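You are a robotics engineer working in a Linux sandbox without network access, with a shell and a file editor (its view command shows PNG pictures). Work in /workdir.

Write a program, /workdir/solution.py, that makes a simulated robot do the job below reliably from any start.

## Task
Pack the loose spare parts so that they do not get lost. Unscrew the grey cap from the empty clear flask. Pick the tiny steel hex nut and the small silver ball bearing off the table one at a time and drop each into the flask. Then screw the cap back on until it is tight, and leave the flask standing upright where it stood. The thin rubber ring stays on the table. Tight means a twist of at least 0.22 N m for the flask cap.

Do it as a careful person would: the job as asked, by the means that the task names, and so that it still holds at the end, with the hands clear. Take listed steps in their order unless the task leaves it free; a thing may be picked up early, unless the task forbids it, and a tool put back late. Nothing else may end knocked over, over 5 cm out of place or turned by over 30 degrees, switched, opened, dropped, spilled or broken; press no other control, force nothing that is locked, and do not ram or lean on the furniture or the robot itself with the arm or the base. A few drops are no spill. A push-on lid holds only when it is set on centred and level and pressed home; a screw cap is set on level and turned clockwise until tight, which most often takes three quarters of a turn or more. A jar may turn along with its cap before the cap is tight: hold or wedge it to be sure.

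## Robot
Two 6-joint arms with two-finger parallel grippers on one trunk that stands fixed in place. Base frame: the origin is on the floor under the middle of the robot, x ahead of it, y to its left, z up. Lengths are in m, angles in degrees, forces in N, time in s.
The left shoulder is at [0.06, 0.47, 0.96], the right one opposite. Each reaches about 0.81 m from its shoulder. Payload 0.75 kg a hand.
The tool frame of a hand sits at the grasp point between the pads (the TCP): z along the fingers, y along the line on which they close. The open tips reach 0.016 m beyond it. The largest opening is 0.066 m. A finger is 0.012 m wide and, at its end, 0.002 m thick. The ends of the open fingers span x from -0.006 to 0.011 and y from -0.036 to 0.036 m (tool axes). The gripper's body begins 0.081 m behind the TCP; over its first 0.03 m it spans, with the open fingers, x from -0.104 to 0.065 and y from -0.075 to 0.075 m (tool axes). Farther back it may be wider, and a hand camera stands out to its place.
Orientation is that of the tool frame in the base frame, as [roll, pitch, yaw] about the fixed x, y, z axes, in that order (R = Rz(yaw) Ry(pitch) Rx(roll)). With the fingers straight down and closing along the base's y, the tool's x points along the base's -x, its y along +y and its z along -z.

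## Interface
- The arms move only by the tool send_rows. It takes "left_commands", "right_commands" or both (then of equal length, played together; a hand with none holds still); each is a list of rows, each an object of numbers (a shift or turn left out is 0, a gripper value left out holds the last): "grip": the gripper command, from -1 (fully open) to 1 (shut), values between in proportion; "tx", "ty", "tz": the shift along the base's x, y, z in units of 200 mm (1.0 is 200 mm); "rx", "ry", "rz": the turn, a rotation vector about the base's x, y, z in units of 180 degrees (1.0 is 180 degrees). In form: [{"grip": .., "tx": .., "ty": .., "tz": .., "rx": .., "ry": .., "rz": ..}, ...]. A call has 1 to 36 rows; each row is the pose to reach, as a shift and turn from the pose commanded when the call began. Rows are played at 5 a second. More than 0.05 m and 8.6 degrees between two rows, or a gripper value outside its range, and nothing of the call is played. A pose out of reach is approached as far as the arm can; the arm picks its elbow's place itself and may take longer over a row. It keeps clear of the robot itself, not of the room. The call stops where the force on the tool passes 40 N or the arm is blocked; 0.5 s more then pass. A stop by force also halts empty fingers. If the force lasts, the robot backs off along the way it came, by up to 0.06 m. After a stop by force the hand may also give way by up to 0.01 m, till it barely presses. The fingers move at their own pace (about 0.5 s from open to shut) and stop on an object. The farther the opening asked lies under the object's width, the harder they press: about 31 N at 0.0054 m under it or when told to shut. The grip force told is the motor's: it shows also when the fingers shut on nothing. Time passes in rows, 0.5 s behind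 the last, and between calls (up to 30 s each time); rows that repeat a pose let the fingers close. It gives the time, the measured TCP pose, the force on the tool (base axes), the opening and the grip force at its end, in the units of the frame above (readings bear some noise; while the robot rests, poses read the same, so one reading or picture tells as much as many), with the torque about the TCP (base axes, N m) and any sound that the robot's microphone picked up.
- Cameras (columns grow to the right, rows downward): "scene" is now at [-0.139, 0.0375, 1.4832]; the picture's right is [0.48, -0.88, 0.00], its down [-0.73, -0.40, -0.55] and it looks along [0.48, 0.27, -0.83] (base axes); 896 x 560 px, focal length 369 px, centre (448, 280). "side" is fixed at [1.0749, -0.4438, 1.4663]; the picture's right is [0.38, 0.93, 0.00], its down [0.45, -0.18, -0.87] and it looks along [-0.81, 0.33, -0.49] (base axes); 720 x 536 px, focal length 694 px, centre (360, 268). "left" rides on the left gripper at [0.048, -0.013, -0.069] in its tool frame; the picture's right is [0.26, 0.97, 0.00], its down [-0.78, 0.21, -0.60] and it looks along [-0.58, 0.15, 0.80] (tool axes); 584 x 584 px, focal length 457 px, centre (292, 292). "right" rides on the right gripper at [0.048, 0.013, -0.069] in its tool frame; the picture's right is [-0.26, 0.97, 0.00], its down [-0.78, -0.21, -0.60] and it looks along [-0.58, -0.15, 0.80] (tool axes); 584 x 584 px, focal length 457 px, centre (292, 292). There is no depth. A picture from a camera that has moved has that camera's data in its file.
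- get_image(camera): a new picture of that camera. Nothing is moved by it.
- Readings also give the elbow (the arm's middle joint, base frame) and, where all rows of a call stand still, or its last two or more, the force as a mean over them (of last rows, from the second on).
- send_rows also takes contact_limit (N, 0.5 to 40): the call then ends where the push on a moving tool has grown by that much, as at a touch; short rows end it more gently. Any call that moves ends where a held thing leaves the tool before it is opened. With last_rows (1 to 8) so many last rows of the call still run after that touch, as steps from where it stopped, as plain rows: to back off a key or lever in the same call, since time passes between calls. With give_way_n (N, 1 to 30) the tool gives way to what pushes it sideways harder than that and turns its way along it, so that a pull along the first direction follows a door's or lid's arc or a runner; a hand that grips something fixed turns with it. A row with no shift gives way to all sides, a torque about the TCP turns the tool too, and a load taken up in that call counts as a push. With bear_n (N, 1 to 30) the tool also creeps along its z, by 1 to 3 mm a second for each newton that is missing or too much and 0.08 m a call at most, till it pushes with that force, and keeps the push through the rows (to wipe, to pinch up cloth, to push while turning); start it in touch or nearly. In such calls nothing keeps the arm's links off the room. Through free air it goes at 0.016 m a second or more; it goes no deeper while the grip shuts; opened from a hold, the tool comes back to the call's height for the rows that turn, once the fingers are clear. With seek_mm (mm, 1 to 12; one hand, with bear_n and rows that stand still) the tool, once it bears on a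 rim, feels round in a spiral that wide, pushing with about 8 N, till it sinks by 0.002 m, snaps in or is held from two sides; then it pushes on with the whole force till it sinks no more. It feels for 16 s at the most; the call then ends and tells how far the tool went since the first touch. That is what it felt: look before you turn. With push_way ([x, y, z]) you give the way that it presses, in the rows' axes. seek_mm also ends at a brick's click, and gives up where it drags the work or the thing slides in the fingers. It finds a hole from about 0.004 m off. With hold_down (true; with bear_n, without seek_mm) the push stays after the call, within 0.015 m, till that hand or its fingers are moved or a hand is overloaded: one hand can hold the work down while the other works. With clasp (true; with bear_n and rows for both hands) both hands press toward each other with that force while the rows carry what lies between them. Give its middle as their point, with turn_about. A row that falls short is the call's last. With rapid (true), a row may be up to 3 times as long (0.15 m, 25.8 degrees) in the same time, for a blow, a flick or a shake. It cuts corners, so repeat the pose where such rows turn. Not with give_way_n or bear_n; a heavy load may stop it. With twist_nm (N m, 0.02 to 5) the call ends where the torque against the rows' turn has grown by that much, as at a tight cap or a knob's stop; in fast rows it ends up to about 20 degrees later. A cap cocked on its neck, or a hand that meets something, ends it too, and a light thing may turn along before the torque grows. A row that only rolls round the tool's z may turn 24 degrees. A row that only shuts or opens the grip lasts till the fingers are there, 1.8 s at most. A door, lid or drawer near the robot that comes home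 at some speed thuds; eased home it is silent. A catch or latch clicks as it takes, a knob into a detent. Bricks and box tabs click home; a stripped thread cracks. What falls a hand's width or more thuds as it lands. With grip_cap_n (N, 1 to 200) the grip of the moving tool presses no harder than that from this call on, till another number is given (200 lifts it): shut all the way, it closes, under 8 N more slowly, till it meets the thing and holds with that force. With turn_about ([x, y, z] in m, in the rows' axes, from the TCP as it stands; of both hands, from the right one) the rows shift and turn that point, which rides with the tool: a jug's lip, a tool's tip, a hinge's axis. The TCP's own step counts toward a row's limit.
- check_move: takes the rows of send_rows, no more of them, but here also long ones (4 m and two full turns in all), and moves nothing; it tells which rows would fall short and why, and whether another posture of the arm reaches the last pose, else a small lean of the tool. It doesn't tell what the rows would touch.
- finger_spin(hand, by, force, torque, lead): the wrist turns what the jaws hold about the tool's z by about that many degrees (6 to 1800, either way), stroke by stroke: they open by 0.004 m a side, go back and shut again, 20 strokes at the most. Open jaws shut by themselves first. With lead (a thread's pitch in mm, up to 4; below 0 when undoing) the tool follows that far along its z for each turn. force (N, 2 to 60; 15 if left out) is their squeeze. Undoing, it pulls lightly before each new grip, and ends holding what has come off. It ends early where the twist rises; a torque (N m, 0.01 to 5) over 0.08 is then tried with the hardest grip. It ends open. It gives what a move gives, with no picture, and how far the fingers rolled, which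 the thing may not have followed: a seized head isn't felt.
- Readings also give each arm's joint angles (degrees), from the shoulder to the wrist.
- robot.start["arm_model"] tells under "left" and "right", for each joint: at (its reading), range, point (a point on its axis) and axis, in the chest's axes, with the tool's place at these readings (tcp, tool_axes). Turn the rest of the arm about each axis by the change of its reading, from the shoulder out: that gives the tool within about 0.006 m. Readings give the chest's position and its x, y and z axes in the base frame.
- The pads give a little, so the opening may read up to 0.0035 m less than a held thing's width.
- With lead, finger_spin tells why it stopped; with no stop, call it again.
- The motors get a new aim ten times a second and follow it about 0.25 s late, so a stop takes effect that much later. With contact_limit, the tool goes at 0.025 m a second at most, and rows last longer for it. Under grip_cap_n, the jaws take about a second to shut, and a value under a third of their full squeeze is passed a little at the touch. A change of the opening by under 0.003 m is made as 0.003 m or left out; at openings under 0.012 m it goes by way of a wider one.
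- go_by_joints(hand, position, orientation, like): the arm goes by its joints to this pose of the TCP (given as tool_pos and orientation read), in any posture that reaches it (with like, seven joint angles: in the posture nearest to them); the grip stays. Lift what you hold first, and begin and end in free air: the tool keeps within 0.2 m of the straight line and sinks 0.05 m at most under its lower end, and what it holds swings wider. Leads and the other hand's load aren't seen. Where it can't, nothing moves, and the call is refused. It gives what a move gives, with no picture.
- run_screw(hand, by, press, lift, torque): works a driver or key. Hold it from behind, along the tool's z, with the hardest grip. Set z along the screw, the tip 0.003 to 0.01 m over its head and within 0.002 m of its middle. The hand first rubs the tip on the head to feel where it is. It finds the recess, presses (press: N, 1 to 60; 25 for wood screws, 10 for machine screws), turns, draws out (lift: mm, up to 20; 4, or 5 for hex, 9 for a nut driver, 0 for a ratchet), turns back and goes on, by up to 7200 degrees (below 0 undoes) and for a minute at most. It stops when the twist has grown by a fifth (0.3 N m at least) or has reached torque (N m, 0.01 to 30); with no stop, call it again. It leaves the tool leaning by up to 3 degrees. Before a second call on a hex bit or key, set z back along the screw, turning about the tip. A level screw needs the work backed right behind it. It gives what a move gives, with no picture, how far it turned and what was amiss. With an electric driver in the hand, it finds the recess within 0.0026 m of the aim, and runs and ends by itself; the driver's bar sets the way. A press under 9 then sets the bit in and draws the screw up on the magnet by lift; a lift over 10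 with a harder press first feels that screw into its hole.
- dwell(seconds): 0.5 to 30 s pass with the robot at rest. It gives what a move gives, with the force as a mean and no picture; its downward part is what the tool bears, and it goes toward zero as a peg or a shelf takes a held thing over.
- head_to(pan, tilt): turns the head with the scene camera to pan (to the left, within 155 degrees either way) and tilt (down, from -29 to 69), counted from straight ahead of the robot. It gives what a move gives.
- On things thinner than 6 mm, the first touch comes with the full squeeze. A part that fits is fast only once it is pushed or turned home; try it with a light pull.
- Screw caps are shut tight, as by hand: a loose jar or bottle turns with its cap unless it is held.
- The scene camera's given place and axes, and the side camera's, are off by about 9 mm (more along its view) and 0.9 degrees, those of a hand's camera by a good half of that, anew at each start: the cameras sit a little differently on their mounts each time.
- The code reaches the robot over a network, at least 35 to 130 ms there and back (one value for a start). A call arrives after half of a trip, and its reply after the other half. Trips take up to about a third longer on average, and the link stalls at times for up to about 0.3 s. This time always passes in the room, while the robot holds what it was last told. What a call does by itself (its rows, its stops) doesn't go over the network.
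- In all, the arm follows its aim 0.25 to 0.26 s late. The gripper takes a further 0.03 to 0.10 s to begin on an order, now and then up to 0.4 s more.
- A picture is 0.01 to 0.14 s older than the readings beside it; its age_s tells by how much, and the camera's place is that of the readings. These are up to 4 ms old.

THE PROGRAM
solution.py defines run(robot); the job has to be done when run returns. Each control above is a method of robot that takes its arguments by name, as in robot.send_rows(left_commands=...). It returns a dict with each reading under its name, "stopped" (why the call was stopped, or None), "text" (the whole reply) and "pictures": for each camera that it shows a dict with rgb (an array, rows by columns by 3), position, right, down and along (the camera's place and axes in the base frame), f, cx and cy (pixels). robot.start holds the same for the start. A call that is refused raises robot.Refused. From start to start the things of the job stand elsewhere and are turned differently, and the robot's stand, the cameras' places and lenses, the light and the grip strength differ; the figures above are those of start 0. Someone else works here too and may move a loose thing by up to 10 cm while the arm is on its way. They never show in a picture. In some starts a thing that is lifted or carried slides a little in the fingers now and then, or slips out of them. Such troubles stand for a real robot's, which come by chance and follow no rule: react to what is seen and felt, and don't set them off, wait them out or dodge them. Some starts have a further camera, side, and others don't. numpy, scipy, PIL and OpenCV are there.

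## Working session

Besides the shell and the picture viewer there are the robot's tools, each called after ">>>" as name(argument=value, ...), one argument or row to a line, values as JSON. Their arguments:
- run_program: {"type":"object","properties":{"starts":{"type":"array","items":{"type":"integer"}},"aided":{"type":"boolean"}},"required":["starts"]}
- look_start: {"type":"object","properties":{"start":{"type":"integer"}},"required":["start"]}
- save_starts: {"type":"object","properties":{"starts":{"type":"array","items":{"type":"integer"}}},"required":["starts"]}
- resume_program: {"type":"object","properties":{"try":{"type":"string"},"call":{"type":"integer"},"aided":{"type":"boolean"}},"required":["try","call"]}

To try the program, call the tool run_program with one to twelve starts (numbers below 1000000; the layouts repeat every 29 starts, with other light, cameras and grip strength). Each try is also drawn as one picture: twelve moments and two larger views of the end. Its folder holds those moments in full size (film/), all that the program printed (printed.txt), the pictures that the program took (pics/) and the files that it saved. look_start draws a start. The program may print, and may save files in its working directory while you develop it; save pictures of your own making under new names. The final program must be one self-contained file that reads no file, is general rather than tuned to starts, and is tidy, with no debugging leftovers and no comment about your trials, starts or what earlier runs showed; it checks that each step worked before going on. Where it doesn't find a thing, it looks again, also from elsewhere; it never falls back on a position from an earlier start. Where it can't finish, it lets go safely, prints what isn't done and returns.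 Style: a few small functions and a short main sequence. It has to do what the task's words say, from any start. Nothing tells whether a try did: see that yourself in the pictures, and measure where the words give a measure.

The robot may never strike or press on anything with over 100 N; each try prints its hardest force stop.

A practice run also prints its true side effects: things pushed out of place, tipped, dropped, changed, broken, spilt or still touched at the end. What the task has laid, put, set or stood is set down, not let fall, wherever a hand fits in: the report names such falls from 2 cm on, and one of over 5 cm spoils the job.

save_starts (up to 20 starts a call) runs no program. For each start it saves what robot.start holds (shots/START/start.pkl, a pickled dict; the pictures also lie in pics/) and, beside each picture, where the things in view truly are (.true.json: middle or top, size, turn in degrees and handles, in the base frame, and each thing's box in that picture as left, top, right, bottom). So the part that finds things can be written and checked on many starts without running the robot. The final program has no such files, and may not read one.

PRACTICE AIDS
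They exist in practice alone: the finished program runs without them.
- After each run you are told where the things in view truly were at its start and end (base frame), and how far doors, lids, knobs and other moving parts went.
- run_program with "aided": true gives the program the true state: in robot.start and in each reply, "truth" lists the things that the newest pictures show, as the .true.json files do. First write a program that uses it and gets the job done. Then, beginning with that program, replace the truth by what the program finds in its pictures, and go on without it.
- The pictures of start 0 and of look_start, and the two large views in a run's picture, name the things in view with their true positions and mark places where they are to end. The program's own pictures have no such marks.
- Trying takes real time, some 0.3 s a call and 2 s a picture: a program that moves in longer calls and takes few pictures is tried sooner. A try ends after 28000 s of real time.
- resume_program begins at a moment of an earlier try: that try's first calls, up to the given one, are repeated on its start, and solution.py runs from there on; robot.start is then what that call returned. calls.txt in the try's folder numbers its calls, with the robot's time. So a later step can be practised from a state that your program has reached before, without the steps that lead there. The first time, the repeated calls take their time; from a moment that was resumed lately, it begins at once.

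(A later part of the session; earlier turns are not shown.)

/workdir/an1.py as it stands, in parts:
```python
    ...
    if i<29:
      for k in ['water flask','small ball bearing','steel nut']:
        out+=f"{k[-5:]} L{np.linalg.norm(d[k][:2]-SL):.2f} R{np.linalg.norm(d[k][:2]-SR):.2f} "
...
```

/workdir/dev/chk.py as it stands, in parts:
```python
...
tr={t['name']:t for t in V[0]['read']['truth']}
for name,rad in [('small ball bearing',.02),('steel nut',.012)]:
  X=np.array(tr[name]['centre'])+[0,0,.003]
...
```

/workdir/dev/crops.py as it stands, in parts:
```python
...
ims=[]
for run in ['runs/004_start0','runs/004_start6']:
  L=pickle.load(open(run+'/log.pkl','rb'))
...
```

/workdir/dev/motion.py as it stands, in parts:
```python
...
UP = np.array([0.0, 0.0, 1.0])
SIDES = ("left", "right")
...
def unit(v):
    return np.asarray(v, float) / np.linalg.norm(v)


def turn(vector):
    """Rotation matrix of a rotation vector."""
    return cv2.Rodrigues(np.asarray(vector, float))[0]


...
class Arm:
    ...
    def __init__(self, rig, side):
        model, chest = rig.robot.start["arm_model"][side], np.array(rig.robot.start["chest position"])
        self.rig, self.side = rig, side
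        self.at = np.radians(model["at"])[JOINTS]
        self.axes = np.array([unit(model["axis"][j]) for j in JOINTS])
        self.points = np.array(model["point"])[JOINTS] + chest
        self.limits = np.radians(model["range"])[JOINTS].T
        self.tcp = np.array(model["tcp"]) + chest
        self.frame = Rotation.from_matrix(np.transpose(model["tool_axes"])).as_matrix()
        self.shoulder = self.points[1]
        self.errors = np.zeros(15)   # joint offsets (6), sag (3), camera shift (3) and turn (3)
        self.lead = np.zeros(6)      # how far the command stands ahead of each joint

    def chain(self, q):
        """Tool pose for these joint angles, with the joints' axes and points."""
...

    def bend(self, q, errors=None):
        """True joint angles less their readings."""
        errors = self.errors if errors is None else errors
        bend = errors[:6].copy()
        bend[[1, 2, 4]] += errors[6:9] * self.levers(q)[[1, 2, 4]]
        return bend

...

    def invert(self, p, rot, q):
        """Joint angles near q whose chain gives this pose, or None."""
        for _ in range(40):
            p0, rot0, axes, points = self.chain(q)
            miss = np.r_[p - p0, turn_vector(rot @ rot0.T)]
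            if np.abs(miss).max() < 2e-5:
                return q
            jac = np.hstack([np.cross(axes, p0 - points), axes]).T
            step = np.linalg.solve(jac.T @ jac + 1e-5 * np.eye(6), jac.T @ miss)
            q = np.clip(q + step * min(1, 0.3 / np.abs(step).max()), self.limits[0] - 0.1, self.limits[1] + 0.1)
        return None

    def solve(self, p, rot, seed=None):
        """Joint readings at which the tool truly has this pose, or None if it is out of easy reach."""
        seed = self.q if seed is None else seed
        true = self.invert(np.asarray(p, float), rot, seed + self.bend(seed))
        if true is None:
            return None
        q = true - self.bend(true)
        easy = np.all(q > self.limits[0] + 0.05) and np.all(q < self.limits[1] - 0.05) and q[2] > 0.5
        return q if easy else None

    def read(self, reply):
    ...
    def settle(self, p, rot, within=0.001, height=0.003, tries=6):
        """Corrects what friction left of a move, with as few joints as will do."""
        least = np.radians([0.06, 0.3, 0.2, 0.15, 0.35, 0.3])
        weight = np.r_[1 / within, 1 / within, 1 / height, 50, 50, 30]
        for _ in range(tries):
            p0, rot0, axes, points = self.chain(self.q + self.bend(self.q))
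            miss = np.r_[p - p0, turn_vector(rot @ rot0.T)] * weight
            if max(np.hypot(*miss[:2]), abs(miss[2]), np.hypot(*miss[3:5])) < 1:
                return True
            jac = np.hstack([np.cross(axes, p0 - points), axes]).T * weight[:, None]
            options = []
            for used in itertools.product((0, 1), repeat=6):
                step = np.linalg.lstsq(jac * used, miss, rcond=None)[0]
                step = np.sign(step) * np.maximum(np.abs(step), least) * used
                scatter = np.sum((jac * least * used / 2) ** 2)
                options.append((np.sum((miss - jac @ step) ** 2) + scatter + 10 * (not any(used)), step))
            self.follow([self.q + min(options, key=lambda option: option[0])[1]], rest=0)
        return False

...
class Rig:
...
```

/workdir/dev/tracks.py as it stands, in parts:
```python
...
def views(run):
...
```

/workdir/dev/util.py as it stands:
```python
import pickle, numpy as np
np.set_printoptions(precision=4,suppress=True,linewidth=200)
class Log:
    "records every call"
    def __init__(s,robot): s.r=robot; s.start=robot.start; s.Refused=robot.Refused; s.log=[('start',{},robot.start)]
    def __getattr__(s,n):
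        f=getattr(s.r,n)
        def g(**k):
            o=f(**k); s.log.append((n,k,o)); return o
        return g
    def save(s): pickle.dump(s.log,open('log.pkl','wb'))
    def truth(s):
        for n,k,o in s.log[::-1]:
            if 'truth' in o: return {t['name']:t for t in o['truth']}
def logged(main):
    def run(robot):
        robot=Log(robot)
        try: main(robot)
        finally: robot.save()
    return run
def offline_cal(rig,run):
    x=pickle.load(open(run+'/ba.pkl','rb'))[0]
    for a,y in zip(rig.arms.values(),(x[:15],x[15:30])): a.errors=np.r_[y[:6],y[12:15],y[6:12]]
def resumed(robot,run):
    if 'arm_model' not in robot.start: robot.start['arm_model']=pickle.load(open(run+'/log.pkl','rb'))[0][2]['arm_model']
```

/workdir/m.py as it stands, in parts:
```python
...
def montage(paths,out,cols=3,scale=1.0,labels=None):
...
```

View /workdir/v/a.png

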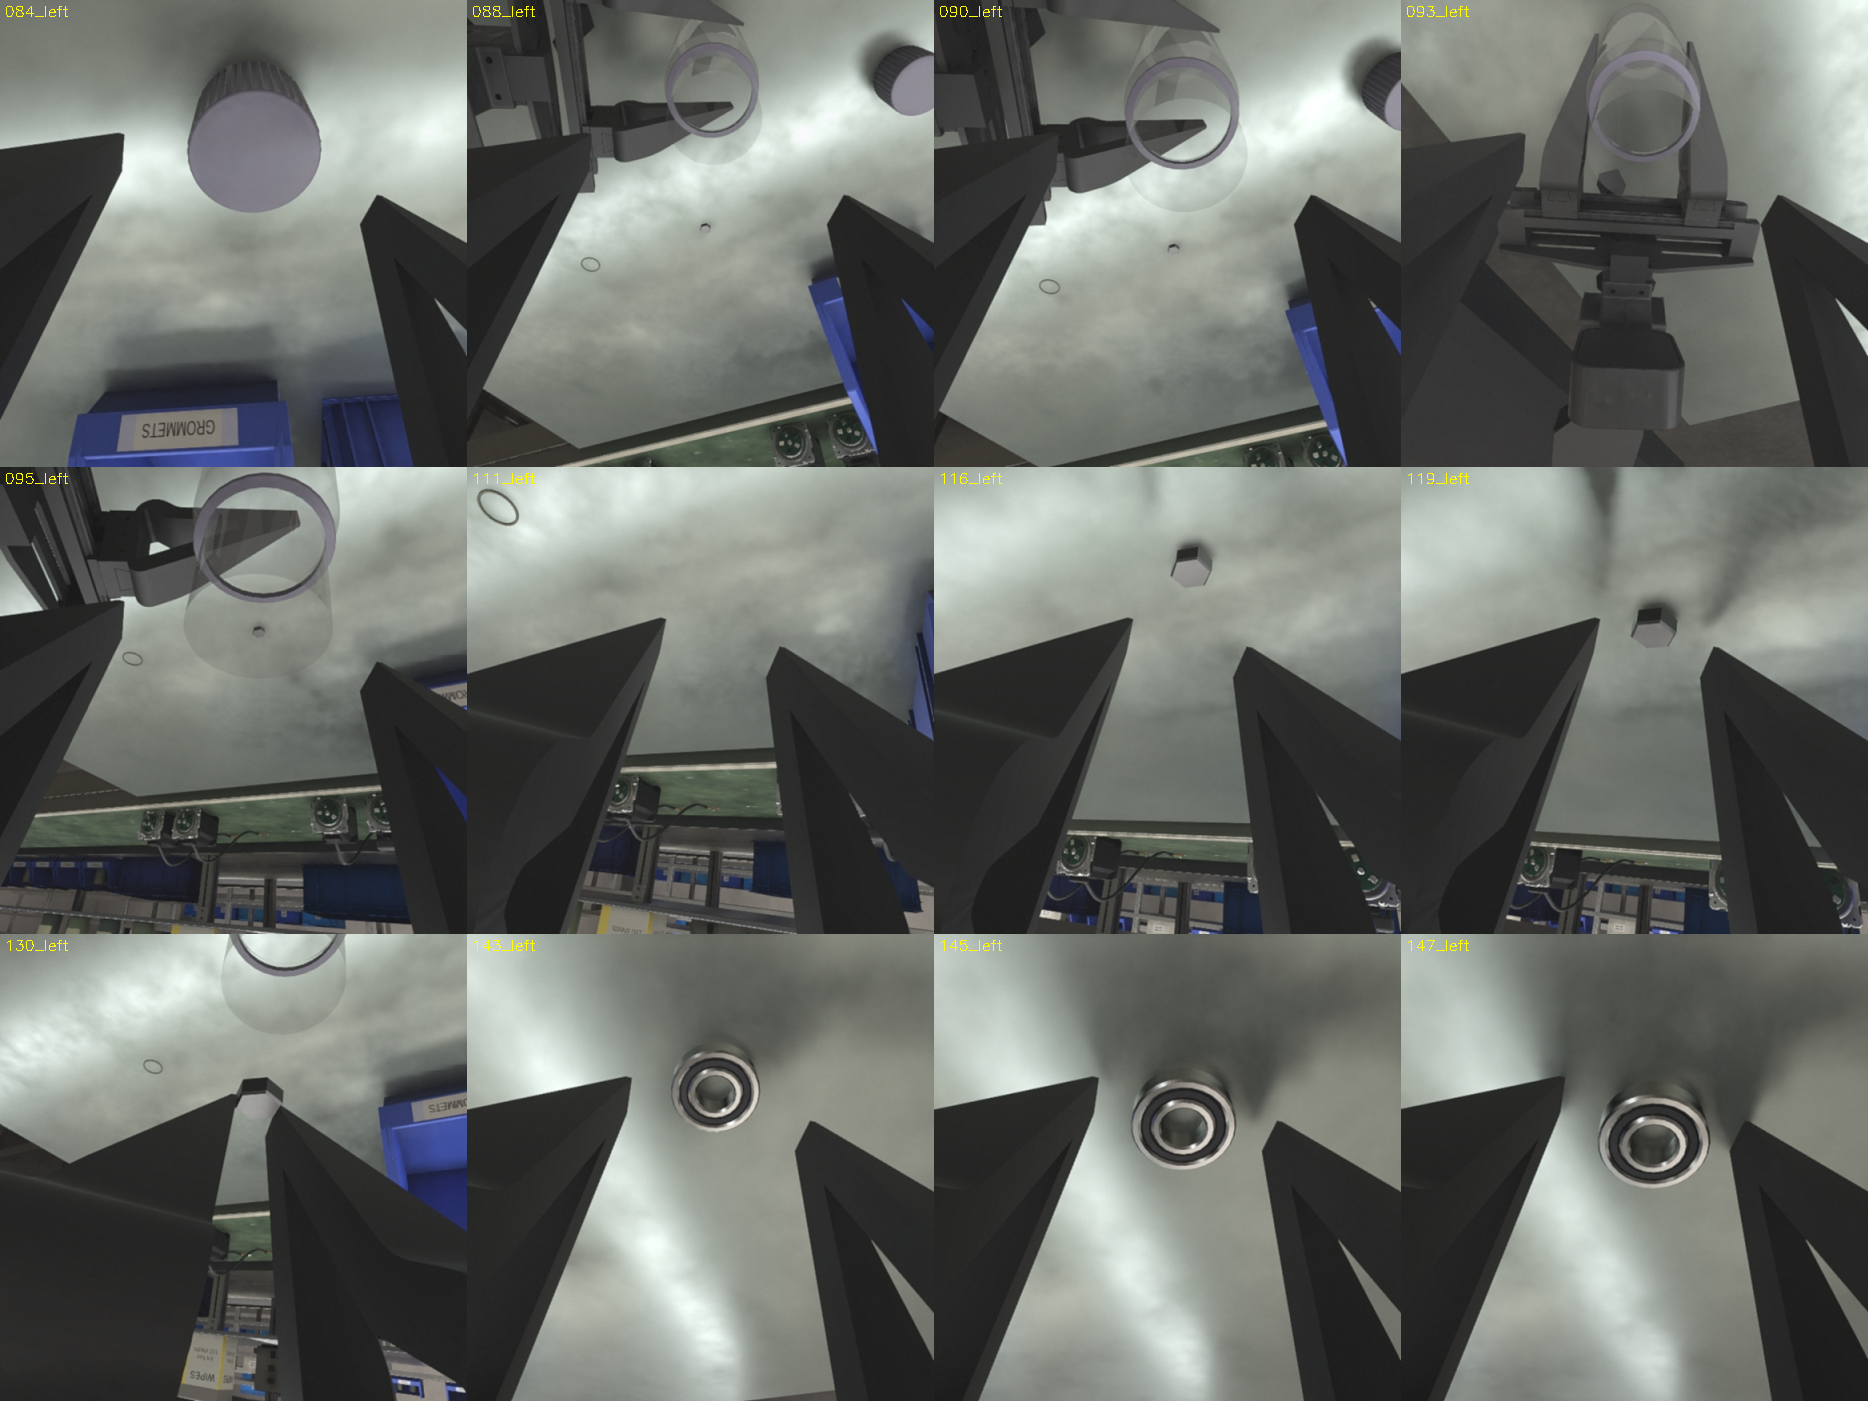

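```bash
cd /workdir; cat > dev/vision.py <<'EOF'
from motion import *


class View:
    """A picture and the pose of its camera. A hand's camera follows its arm's calibration."""

    def __init__(self, picture, arm=None):
        self.rgb, self.f, self.arm = picture["rgb"], picture["f"], arm
        self.centre = np.array([picture["cx"], picture["cy"]]) - 0.5
        self.place = np.array(picture["position"])
        self.axes = Rotation.from_matrix(np.transpose([picture[k] for k in ("right", "down", "along")])).as_matrix()
        if arm:
            self.q = arm.q
            p, rot = arm.chain(arm.q)[:2]
            self.place, self.axes = rot.T @ (self.place - p), rot.T @ self.axes
        self.errors = np.zeros(6)

    def pose(self, errors=None):
        if errors is None:
            errors = self.arm.errors if self.arm else self.errors
        place, axes = self.place + errors[-6:-3], turn(errors[-3:]) @ self.axes
        p, rot = self.arm.pose(self.q, errors) if self.arm else (np.zeros(3), np.eye(3))
        return p + rot @ place, rot @ axes

    def project(self, points):
        p, rot = self.pose()
        seen = (points - p) @ rot
        return seen[..., :2] / seen[..., 2:] * self.f + self.centre

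    def flatten(self, image, grid):
        """The image as it would look from straight above, if all it shows lay in the grid's plane."""
        p, rot = self.pose()
        lens = np.array([[self.f, 0, self.centre[0]], [0, self.f, self.centre[1]], [0, 0, 1]])
        warp = lens @ rot.T @ np.c_[[grid.step, 0, 0], [0, grid.step, 0], grid.corner - p]
        return cv2.warpPerspective(image, warp, (grid.count, grid.count), flags=cv2.INTER_LINEAR | cv2.WARP_INVERSE_MAP)

    def edges(self, grid):
        """Edges on the grid as complex numbers: twice their direction, and a strength up to 1."""
        coarse = grid.step * self.f / np.linalg.norm(grid.middle - self.pose()[0])
        red, green, blue = cv2.split(np.log(cv2.GaussianBlur(self.rgb.astype(np.float32), (0, 0), max(0.6, coarse * 0.6)) + 20))
        total, power = 0, 0
        for channel in (red + green + blue) / 3, 4 * ((red + blue) / 2 - green):
            flat = cv2.GaussianBlur(self.flatten(channel, grid), (0, 0), 0.7)
            slope = (cv2.Sobel(flat, -1, 1, 0) + 1j * cv2.Sobel(flat, -1, 0, 1)) / 8 * 2.5 * np.hypot(1, 1.2 / coarse)
            total, power = total + slope ** 2, power + np.abs(slope) ** 2
        seen = cv2.erode(self.flatten(np.ones(green.shape, np.float32), grid), np.ones((7, 7))) > 0.99
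        return total / (power + 0.12 ** 2) * seen, seen


class Grid:
    def __init__(self, middle, reach, step):
        self.middle, self.step, self.count = np.asarray(middle, float), step, 2 * int(reach / step) + 1
        self.corner = self.middle - np.array([1, 1, 0]) * step * (self.count // 2)

    def point(self, column, row):
        return self.corner + self.step * np.array([column, row, 0])


def roundness(edges, radii, step, width):
    """How much of circles with these radii is there about each point."""
    half = int((max(radii) + 2 * width) / step) + 1
    y, x = np.mgrid[-half:half + 1, -half:half + 1] * step
    ring = sum(np.exp(-((np.hypot(x, y) - r) / width) ** 2) / r for r in radii)
    kernel = ring / ring.sum() * np.exp(2j * np.arctan2(y, x))
    return sum(cv2.filter2D(np.float32(part(edges)), -1, np.float32(part(kernel)), borderType=cv2.BORDER_CONSTANT) for part in (np.real, np.imag))
EOF
cat > dev/off.py <<'EOF'
import sys; sys.path.insert(0,'/workdir/dev')
from vision import *
from util import *
class Fake:
    def __init__(s,st): s.start=st
def load(run,cal=None):
    L=pickle.load(open(run+'/log.pkl','rb')); rig=Rig(Fake(L[0][2]))
    if cal: offline_cal(rig,cal)
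    V=[]
    for i,(n,k,o) in enumerate(L):
        if 'left_tool_pos' in o:
            for a in rig.arms.values(): a.read(o)
        for c,p in o.get('pictures',{}).items():
            v=View(p,rig.arms.get(c)); v.cam=c; v.call=i; v.truth={t['name']:t for t in o.get('truth',[])}; v.width=v.arm.width if v.arm else 0; V.append(v)
    return rig,V,L
EOF
cat > dev/t1.py <<'EOF'
from off import *
sys.path.insert(0,'/workdir'); from m import montage
OFF=np.array([-.0038,-.0015,-.002])
ims=[];lab=[]
for run in('runs/008_start0','runs/009_start0'):
  rig,V,L=load(run,'runs/004_start0')
  for v in V:
    if v.cam!='left': continue
    for name,dz,radii in [('flask cap',.018,[.0215]),('water flask',.0535,[.022]),('steel nut',.0025,[.0052]),('small ball bearing',.004,[.0138])]:
        if name not in v.truth: continue
        X=np.array(v.truth[name]['centre'])+OFF+UP*dz; u=v.project(X)
        if not(20<u[0]<564 and 20<u[1]<564): continue
        g=Grid(X,.035,.0003); e,seen=v.edges(g); s=roundness(e,radii,g.step,.0005); r,c=np.unravel_index(s.argmax(),s.shape)
        print(run[5:8],v.call,name[-6:],'d %.2f'%np.linalg.norm(X-v.pose()[0]),'%.2f'%s.max(),((g.point(c,r)-X)*1e3).round(1))
        im=v.flatten(v.rgb,g)[...,::-1].copy(); cv2.circle(im,(int(c),int(r)),int(radii[0]/g.step),(0,0,255),1)
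        ims.append(np.hstack([im,cv2.cvtColor((np.abs(e)*255).astype(np.uint8),cv2.COLOR_GRAY2BGR)])); lab.append('%d %s %.2f'%(v.call,name[-6:],s.max()))
montage(ims[::2],'v/a.png',4,1,lab[::2])
EOF
python3 dev/t1.py
```

```text
008 9 sk cap d 0.12 0.69 [-2.1  0.9  0. ]
008 12  flask d 0.18 0.65 [-0.9  2.4  0. ]
008 12 el nut d 0.39 0.55 [-5.1  2.1  0. ]
008 14  flask d 0.15 0.47 [-2.1  3.   0. ]
008 14 el nut d 0.36 0.54 [-2.7  0.3  0. ]
008 16  flask d 0.15 0.58 [0.9 3.  0. ]
008 18  flask d 0.12 0.35 [-1.2  3.6  0. ]
008 18 el nut d 0.34 0.53 [-3.   1.2  0. ]
008 36  flask d 0.12 0.18 [-5.1  3.3  0. ]
008 36 el nut d 0.11 0.57 [-3.3  1.2  0. ]
008 39  flask d 0.13 0.19 [-13.2   3.    0. ]
008 39 el nut d 0.09 0.52 [-4.5  1.5  0. ]
008 41  flask d 0.13 0.17 [-8.1 -0.9  0. ]
008 41 el nut d 0.09 0.49 [-4.2  1.2  0. ]
008 43  flask d 0.13 0.17 [-21.    7.2   0. ]
008 43 el nut d 0.09 0.39 [-5.1  1.5  0. ]
008 45  flask d 0.12 0.15 [3.6 9.  0. ]
008 45 el nut d 0.09 0.36 [-8.1  3.6  0. ]
008 48 el nut d 0.09 0.44 [-0.6  3.   0. ]
008 51  flask d 0.12 0.34 [-4.2  2.7  0. ]
008 51 el nut d 0.09 0.41 [-1.5  2.7  0. ]
008 53  flask d 0.12 0.35 [-4.2  3.   0. ]
008 58 sk cap d 0.24 0.17 [-25.5  -9.9   0. ]
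008 58 earing d 0.21 0.72 [-0.3  0.3  0. ]
008 60 earing d 0.11 0.58 [-0.9 -0.3  0. ]
008 62 earing d 0.10 0.57 [-0.9 -0.6  0. ]
008 64 earing d 0.09 0.52 [-0.9 -0.9  0. ]
008 66 earing d 0.09 0.51 [-0.9 -0.6  0. ]
008 68 earing d 0.09 0.50 [-0.6 -3.   0. ]
008 71  flask d 0.17 0.57 [-1.5  1.8  0. ]
008 71 el nut d 0.29 0.43 [-0.9  1.8  0. ]
008 71 earing d 0.09 0.62 [-3.9  2.7  0. ]
008 75  flask d 0.13 0.38 [-0.9  1.8  0. ]
008 75 el nut d 0.26 0.41 [-0.3  1.5  0. ]
008 75 earing d 0.09 0.58 [-3.6  2.7  0. ]
008 77  flask d 0.14 0.43 [-5.1  4.2  0. ]
008 77 el nut d 0.26 0.55 [17.1  8.1  0. ]
008 77 earing d 0.26 0.42 [-1.2  1.2  0. ]
008 79 sk cap d 0.34 0.66 [-1.8 -0.6  0. ]
008 79  flask d 0.20 0.67 [-1.5  2.7  0. ]
008 79 el nut d 0.33 0.36 [-1.5  1.5  0. ]
008 79 earing d 0.32 0.44 [-1.5  1.5  0. ]
009 18 sk cap d 0.12 0.66 [-1.5  1.5  0. ]
009 20 sk cap d 0.08 0.39 [-4.2  1.5  0. ]
009 22 sk cap d 0.08 0.42 [-4.5  0.6  0. ]
009 24 sk cap d 0.08 0.43 [-0.9  2.4  0. ]
009 26 sk cap d 0.08 0.61 [1.8 0.6 0. ]
009 26  flask d 0.16 0.37 [ 1.2 -0.6  0. ]
009 26 el nut d 0.28 0.41 [-2.4  2.4  0. ]
009 26 earing d 0.28 0.56 [-0.6 -0.3  0. ]
009 28 sk cap d 0.08 0.48 [ 2.4 -0.3  0. ]
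009 28  flask d 0.14 0.33 [ 1.2 -0.3  0. ]
009 28 el nut d 0.27 0.41 [-4.8  4.5  0. ]
009 28 earing d 0.26 0.55 [-0.9 -0.3  0. ]
```

View /workdir/v/a.png

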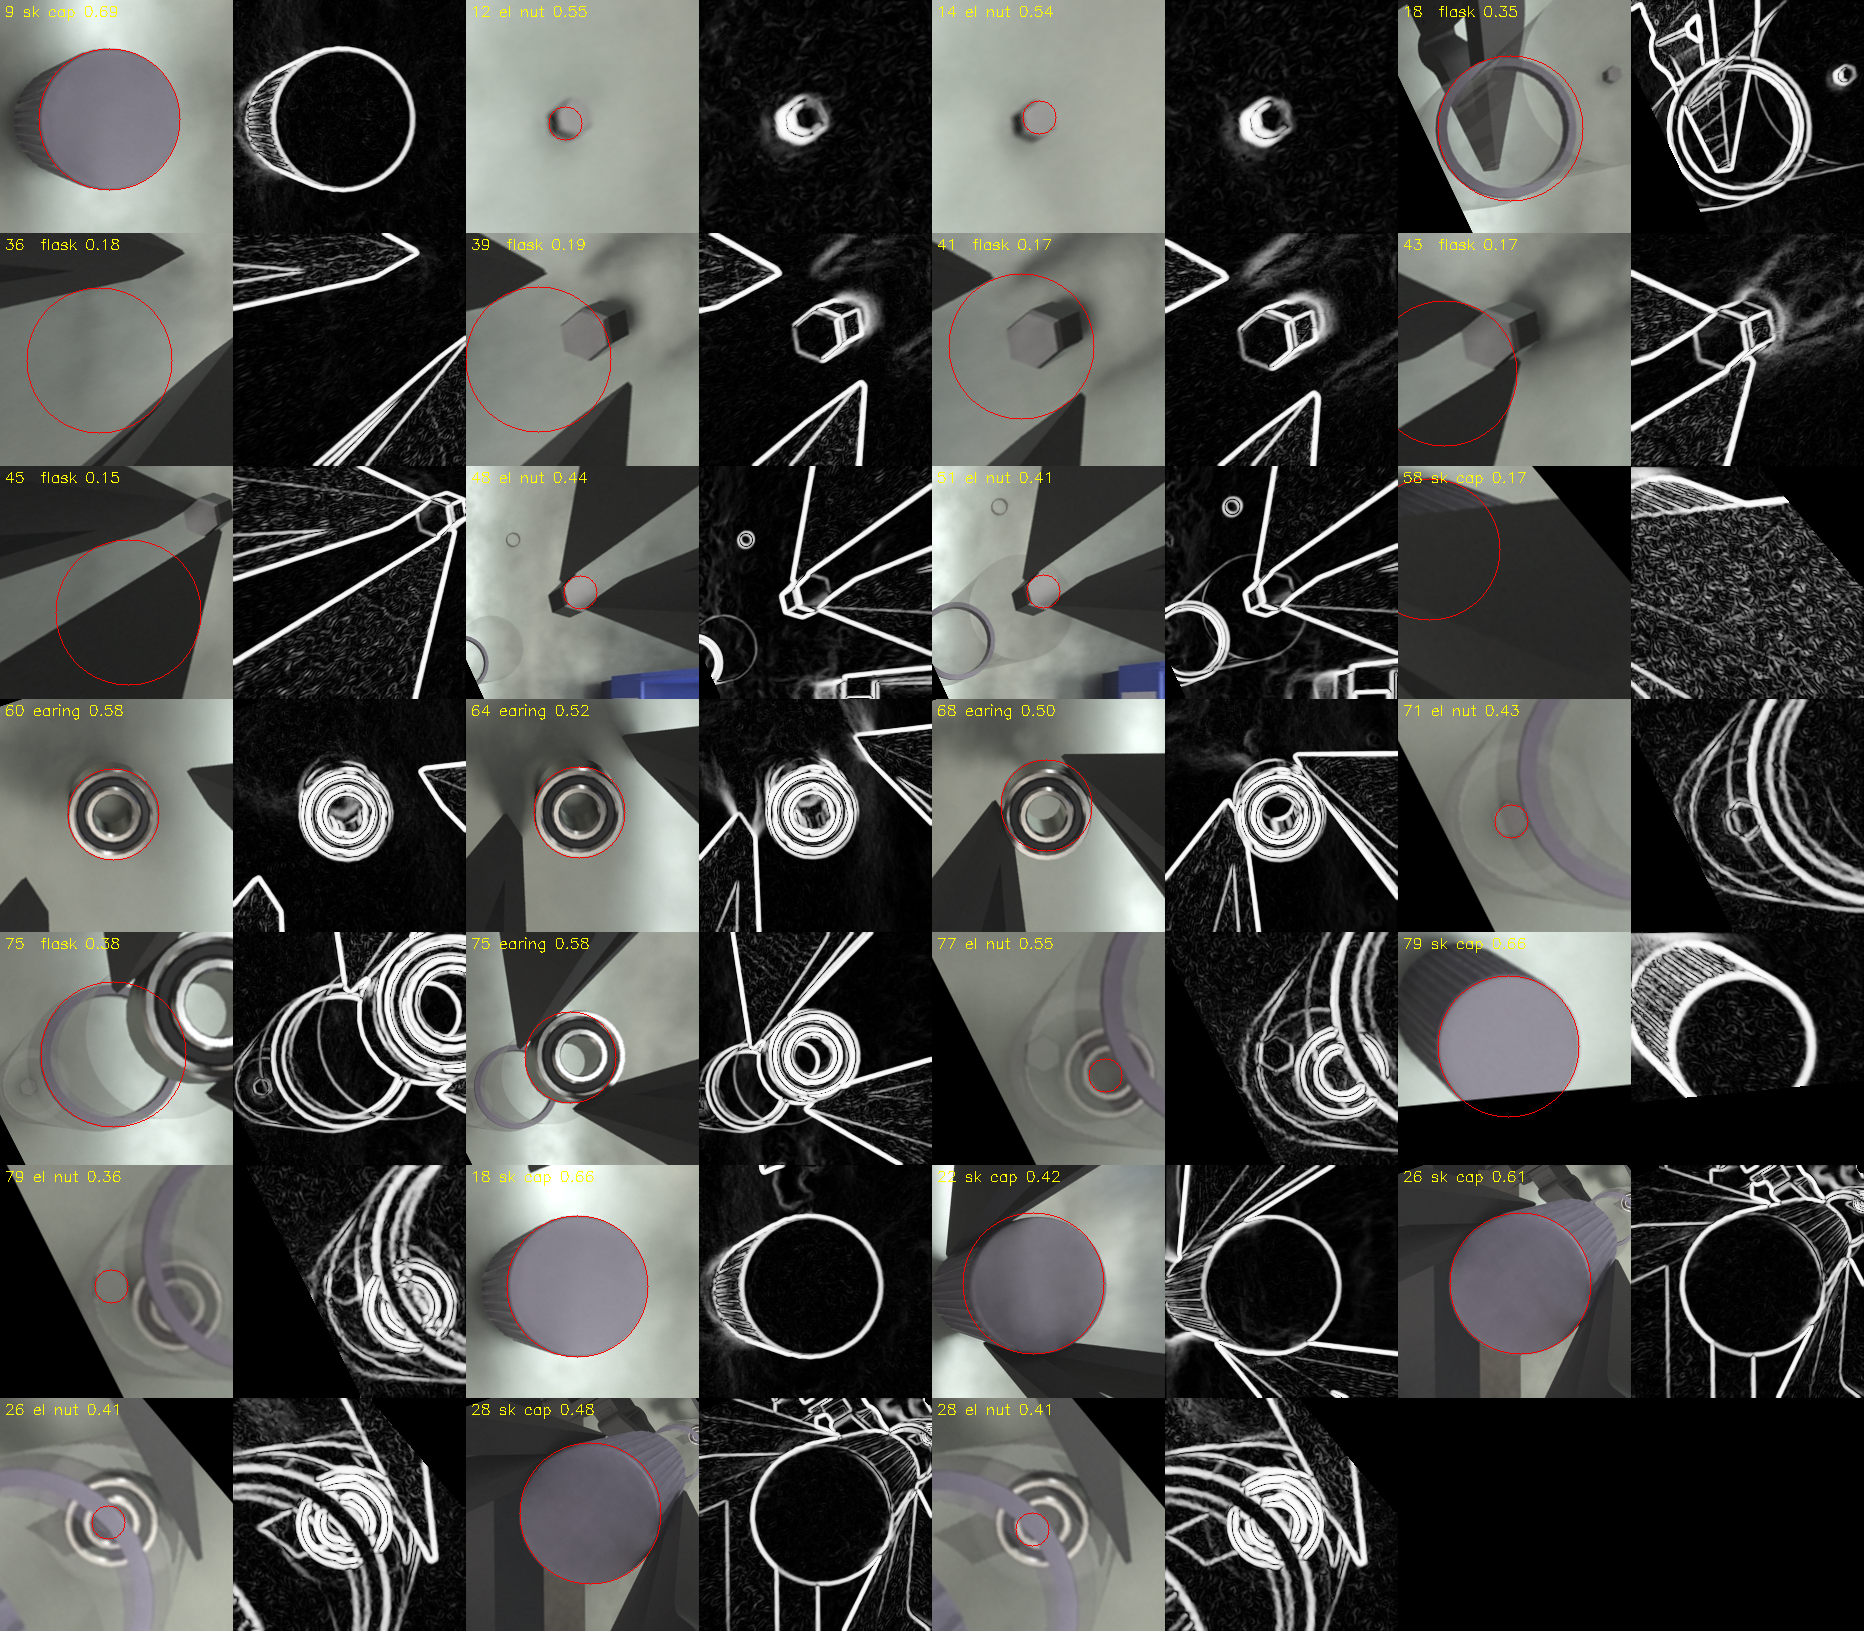

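```bash
cd /workdir; python3 - <<'EOF'
import re
s=open('dev/motion.py').read()
s=s.replace('''        self.errors = np.zeros(15)   # joint offsets (6), sag (3), camera shift (3) and turn (3)
''','''        self.errors = np.zeros(12)   # joint offsets (6), camera shift (3) and turn (3)
''')
a=s.index('    def bend('); b=s.index('    def invert(')
s=s[:a]+'''    def pose(self, q=None):
        return self.chain((self.q if q is None else q) + self.errors[:6])[:2]

'''+s[b:]
s=s.replace('seed + self.bend(seed)','seed + self.errors[:6]').replace('true - self.bend(true)','true - self.errors[:6]').replace('self.q + self.bend(self.q)','self.q + self.errors[:6]')
open('dev/motion.py','w').write(s)
s=open('dev/util.py').read()
s=s.replace('a.errors=np.r_[y[:6],y[12:15],y[6:12]]','a.errors=y[:12].copy()')
open('dev/util.py','w').write(s)
s=open('dev/vision.py').read()
s=s.replace('self.arm.pose(self.q, errors) if','self.arm.chain(self.q + errors[:6])[:2] if')
open('dev/vision.py','w').write(s)
EOF
cat > dev/cal.py <<'EOF'
from vision import *
from scipy.optimize import least_squares

TIPS = np.array([[0.006, -0.034, 0.016], [0.006, 0.034, 0.016]])   # far corners of the open fingers


def finger_mask(views):
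    """What stays dark in all pictures of a hand's camera is its fingers."""
    brightest = np.max([cv2.cvtColor(view.rgb, cv2.COLOR_RGB2GRAY) for view in views], axis=0)
    return brightest


def features(view, mask=None):
    points, codes = cv2.SIFT_create(1500, contrastThreshold=0.02).detectAndCompute(cv2.cvtColor(view.rgb, cv2.COLOR_RGB2GRAY), mask)
    pixels = np.array([point.pt for point in points]) - 0.25
    rays = np.c_[(pixels - view.centre) / view.f, np.ones(len(pixels))]
    return rays / np.linalg.norm(rays, axis=1, keepdims=True), np.sqrt(codes / codes.sum(1, keepdims=True))


def skew(a, b, base):
    """Angle by which rays a and b, from two places that lie base apart, fail to meet."""
    return np.sum(np.cross(a, b) * base, axis=-1) / np.sqrt(np.sum(np.cross(a, base) ** 2 + np.cross(b, base) ** 2, axis=-1))


def matches(views, found):
    """Rays that see the same spot in two pictures: (first view, second view, ray, ray) for each."""
    pairs = []
    for i, j in itertools.combinations(range(len(views)), 2):
        (p, rot), (p2, rot2) = views[i].pose(), views[j].pose()
        good = [m for m, n in cv2.BFMatcher().knnMatch(found[i][1], found[j][1], k=2) if m.distance < 0.75 * n.distance]
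        a, b = found[i][0][[m.queryIdx for m in good]], found[j][0][[m.trainIdx for m in good]]
        likely = np.abs(skew(a @ rot.T, b @ rot2.T, p2 - p)) < 0.12
        a, b = a[likely], b[likely]
        if len(a) >= 15:
            fits = cv2.findEssentialMat(a[:, :2] / a[:, 2:], b[:, :2] / b[:, 2:], np.eye(3), cv2.RANSAC, 0.999, 0.002)[1]
            if fits is not None and fits.sum() >= 12:
                keep = np.flatnonzero(fits)
                pairs += [(i, j, a[k], b[k]) for k in keep[::1 + len(keep) // 60]]
    return [np.array(column) for column in zip(*pairs)]
EOF
cat > dev/t2.py <<'EOF'
from off import *
from cal import *
import time
sys.path.insert(0,'/workdir'); from m import montage
ims=[]
for run in('runs/004_start0','runs/004_start6'):
    rig,V,L=load(run); V=[v for v in V if v.arm and v.call>0]
    masks={}
    for s in SIDES:
        b=finger_mask([v for v in V if v.cam==s][:8]); ims.append(cv2.cvtColor(b,cv2.COLOR_GRAY2BGR)); masks[s]=(cv2.dilate((b<80).astype(np.uint8),np.ones((13,13)))==0).astype(np.uint8)
    F=[features(v,masks[v.cam]) for v in V]
    rng=np.random.default_rng(0)
    for trial in range(5):
        idx=np.arange(44) if trial==0 else np.r_[rng.choice(22,8,replace=False),22+rng.choice(22,8,replace=False)]
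        t=time.time(); W=[V[i] for i in idx]; I,J,A,B=matches(W,[F[i] for i in idx])
        def res(x):
            P,R=map(np.array,zip(*[v.pose(x[:12] if v.cam=='left' else x[12:]) for v in W]))
            return skew(np.einsum('nij,nj->ni',R[I],A),np.einsum('nij,nj->ni',R[J],B),P[J]-P[I])*457
        prior=np.tile([.04]*6+[.004]*3+[.007]*3,2); x=np.zeros(24)
        for sc in(30,10,3,1,.5,.5):
            for it in range(2):
                r=res(x); w=1/(1+(r/sc)**2)/sc; Jm=np.array([(res(x+1e-6*e)-r)/1e-6 for e in np.eye(24)]).T
                Aa=np.vstack([Jm*w[:,None],np.diag(1/prior)]); x=x-np.linalg.lstsq(Aa,np.r_[r*w,x/prior],rcond=None)[0]
        r=res(x); print(run,len(I),'med %.2f in %.2f t %.1f'%(np.median(abs(r)),(abs(r)<1).mean(),time.time()-t))
        for y in x[:12],x[12:]: print('   ',np.degrees(y[:6]).round(2),(y[6:9]*1e3).round(1),np.degrees(y[9:]).round(2))
montage(ims,'v/a.png',4,.8)
EOF
python3 dev/t2.py
```

```text
runs/004_start0 8223 med 0.30 in 0.79 t 11.2
    [ 1.32  0.17  0.26 -3.06  0.19  1.87] [ 0.9 -3.5  3.5] [ 0.12 -0.97 -0.01]
    [-1.14  0.43 -0.26  2.2   2.49  0.29] [ 4.5 -4.  -0.2] [ 0.13 -0.15  0.04]
runs/004_start0 1524 med 0.24 in 0.85 t 1.8
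    [ 1.26  0.4   0.2  -3.03  0.18  1.83] [ 0.6 -2.7  2.5] [ 0.21 -0.9  -0.04]
    [-1.19  0.56 -0.28  2.26  2.47  0.35] [ 4.  -3.7  1.8] [ 0.11 -0.24  0.05]
runs/004_start0 1338 med 0.22 in 0.89 t 1.9
    [ 1.6   0.45  0.04 -3.03  0.12  1.87] [-1.4 -2.6  3.5] [ 0.13 -0.86 -0.03]
    [-1.55  0.6  -0.37  2.22  2.48  0.31] [ 6.1 -4.   0.7] [ 0.18 -0.15  0.05]
runs/004_start0 835 med 0.36 in 0.70 t 1.5
    [ 1.31  0.44 -0.27 -3.04  0.62  1.64] [ 1.1  2.3 -5.1] [ 0.3  -0.76 -0.07]
    [-1.12 -0.02  0.01  2.2   2.52  0.4 ] [ 4.1 -2.9  0.7] [ 0.15 -0.24  0.05]
runs/004_start0 967 med 0.32 in 0.71 t 1.7
    [ 0.72  0.26  0.37 -3.05  0.09  1.85] [ 0.  -4.4  0.6] [ 0.15 -0.76 -0.02]
    [-0.94 -0.08  0.06  2.22  2.49  0.34] [ 4.6 -2.3  0.5] [ 0.07 -0.26  0.04]
runs/004_start6 4763 med 0.32 in 0.76 t 6.6
    [-1.23 -0.16  0.05  5.34 -1.38  1.83] [-1.3  0.5  3.5] [-0.21  0.02 -0.07]
    [-0.47 -0.09  0.41 -0.58  0.95  2.85] [-0.4  1.1 -3.1] [0.23 0.25 0.08]
runs/004_start6 963 med 0.27 in 0.81 t 1.7
    [-1.12 -0.47  0.39  5.35 -1.4   1.94] [-1.1 -1.2  1.9] [-0.14  0.11 -0.05]
    [-0.43 -0.1   0.48 -0.57  0.9   2.91] [ 0.1  1.8 -0.6] [0.27 0.18 0.07]
runs/004_start6 1104 med 0.27 in 0.83 t 1.5
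    [-0.82 -0.48  0.3   5.34 -1.37  1.75] [0.8 0.9 3.5] [-0.17 -0.   -0.06]
    [-0.82  0.06  0.34 -0.56  0.93  2.94] [ 0.1  1.2 -2.7] [0.21 0.24 0.08]
runs/004_start6 415 med 0.37 in 0.73 t 1.2
    [ 0.   -0.44  0.14  5.36 -1.39  1.73] [-0.7  1.   1.2] [-0.22 -0.04 -0.06]
    [-0.   -0.44  0.68 -0.62  0.73  2.77] [ 1.  -0.6  0.7] [0.1  0.21 0.09]
runs/004_start6 543 med 0.39 in 0.69 t 1.1
    [-2.39  0.13  0.01  5.36 -1.53  2.13] [-2.5 -0.5  4.2] [-0.09  0.02 -0.05]
    [-1.24  0.22  0.36 -0.6   0.95  2.93] [-0.5  1.3 -2. ] [0.21 0.2  0.08]
```

View /workdir/v/a.png

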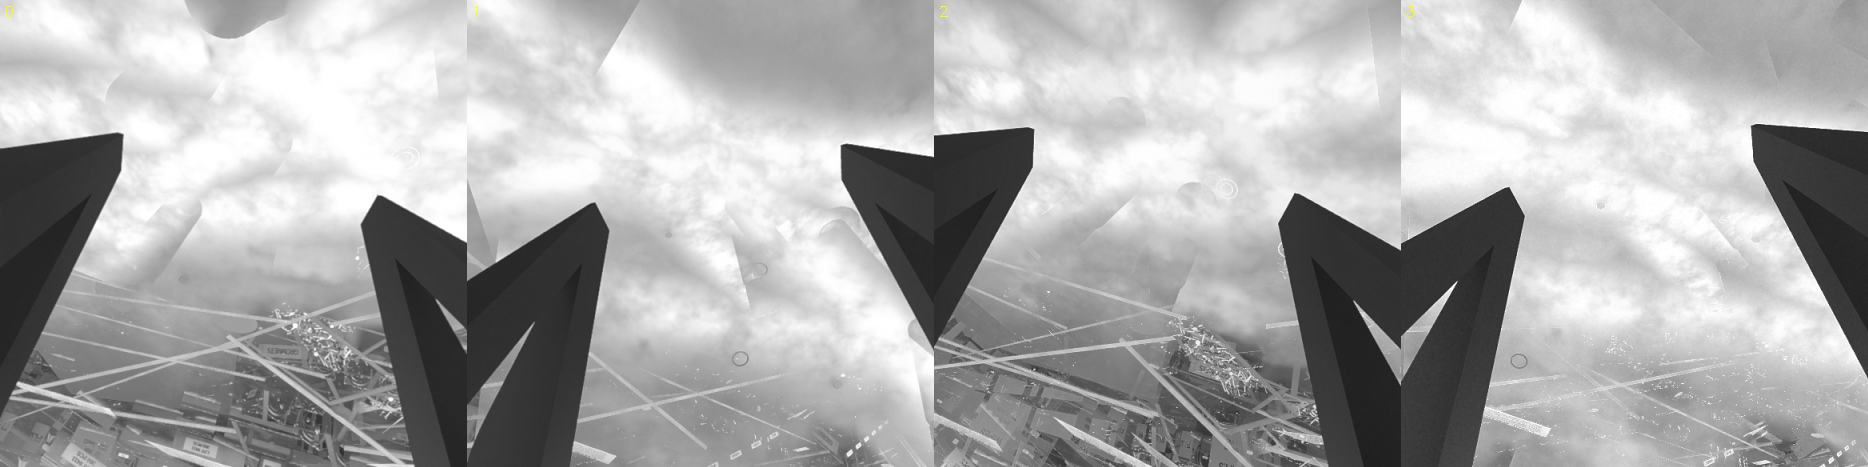

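```bash
cd /workdir; cat > dev/t3.py <<'EOF'
from off import *
from cal import *
sys.path.insert(0,'/workdir'); from m import montage
def tool_px(v,X,err):
    seen=(X-v.place-err[6:9])@(turn(err[9:12])@v.axes); return seen[...,:2]/seen[...,2:]*v.f+v.centre
def tips(b,v):
    guess=tool_px(v,TIPS,np.zeros(12)); out=[]
    for g,T in zip(guess,TIPS):
        way=unit(tool_px(v,T+[.001,-.0003*np.sign(T[1]),.001],np.zeros(12))-g)
        x0,y0=(g-60).astype(int); patch=cv2.resize(b[y0:y0+120,x0:x0+120].astype(np.float32),None,fx=4,fy=4,interpolation=cv2.INTER_LINEAR)
        lo,hi=np.percentile(patch,[3,70]); ys,xs=np.nonzero(patch<(lo+hi)/2); P=(np.c_[xs,ys]+.5)/4-.5+[x0,y0]
        s=P@way; out.append(P[s>s.max()-1].mean(0))
    return np.array(out)
ims=[]
for run in('runs/004_start0','runs/004_start6'):
    rig,V,L=load(run,run); V=[v for v in V if v.arm and v.call>0]
    for s in SIDES:
        W=[v for v in V if v.cam==s]; b=finger_mask(W[:8]); t=tips(b,W[0]); e=W[0].arm.errors
        print(run,s,t.round(1).ravel(),(t-tool_px(W[0],TIPS,e)).round(1).ravel())
        d=np.c_[(t-W[0].centre)/W[0].f,[1,1]]@(turn(e[9:12])@W[0].axes).T; o=W[0].place+e[6:9]
        print('    ',((o+d*((.016-o[2])/d[:,2:]))*1e3).round(2).ravel())
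        for g in t:
            x0,y0=(g-30).astype(int); im=cv2.cvtColor(cv2.resize(b[y0:y0+60,x0:x0+60],None,fx=6,fy=6,interpolation=cv2.INTER_NEAREST),cv2.COLOR_GRAY2BGR); cv2.circle(im,tuple(((g-[x0,y0]+.5)*6).astype(int)),3,(0,0,255),-1); ims.append(im)
montage(ims,'v/a.png',4,1)
EOF
python3 dev/t3.py
```

```text
runs/004_start0 left [151.6 167.2 473.2 244.2] [  7.1 -14.    4.  -15.9]
     [  9.17 -32.9   16.     9.79  32.87  16.  ]
runs/004_start0 right [158.4 253.2 468.7 181. ] [ 0.6 -7.2 -4.5 -5.1]
     [  7.7  -33.07  16.     7.33  33.18  16.  ]
runs/004_start6 left [122.6 160.7 451.5 241.7] [  5.6 -11.9   2.4 -12.6]
     [  8.6  -33.12  16.     8.9   33.07  16.  ]
runs/004_start6 right [133.6 234.1 439.3 156.5] [ -0.3 -12.8  -4.9 -12.6]
     [  8.96 -32.57  16.     8.86  33.27  16.  ]
```

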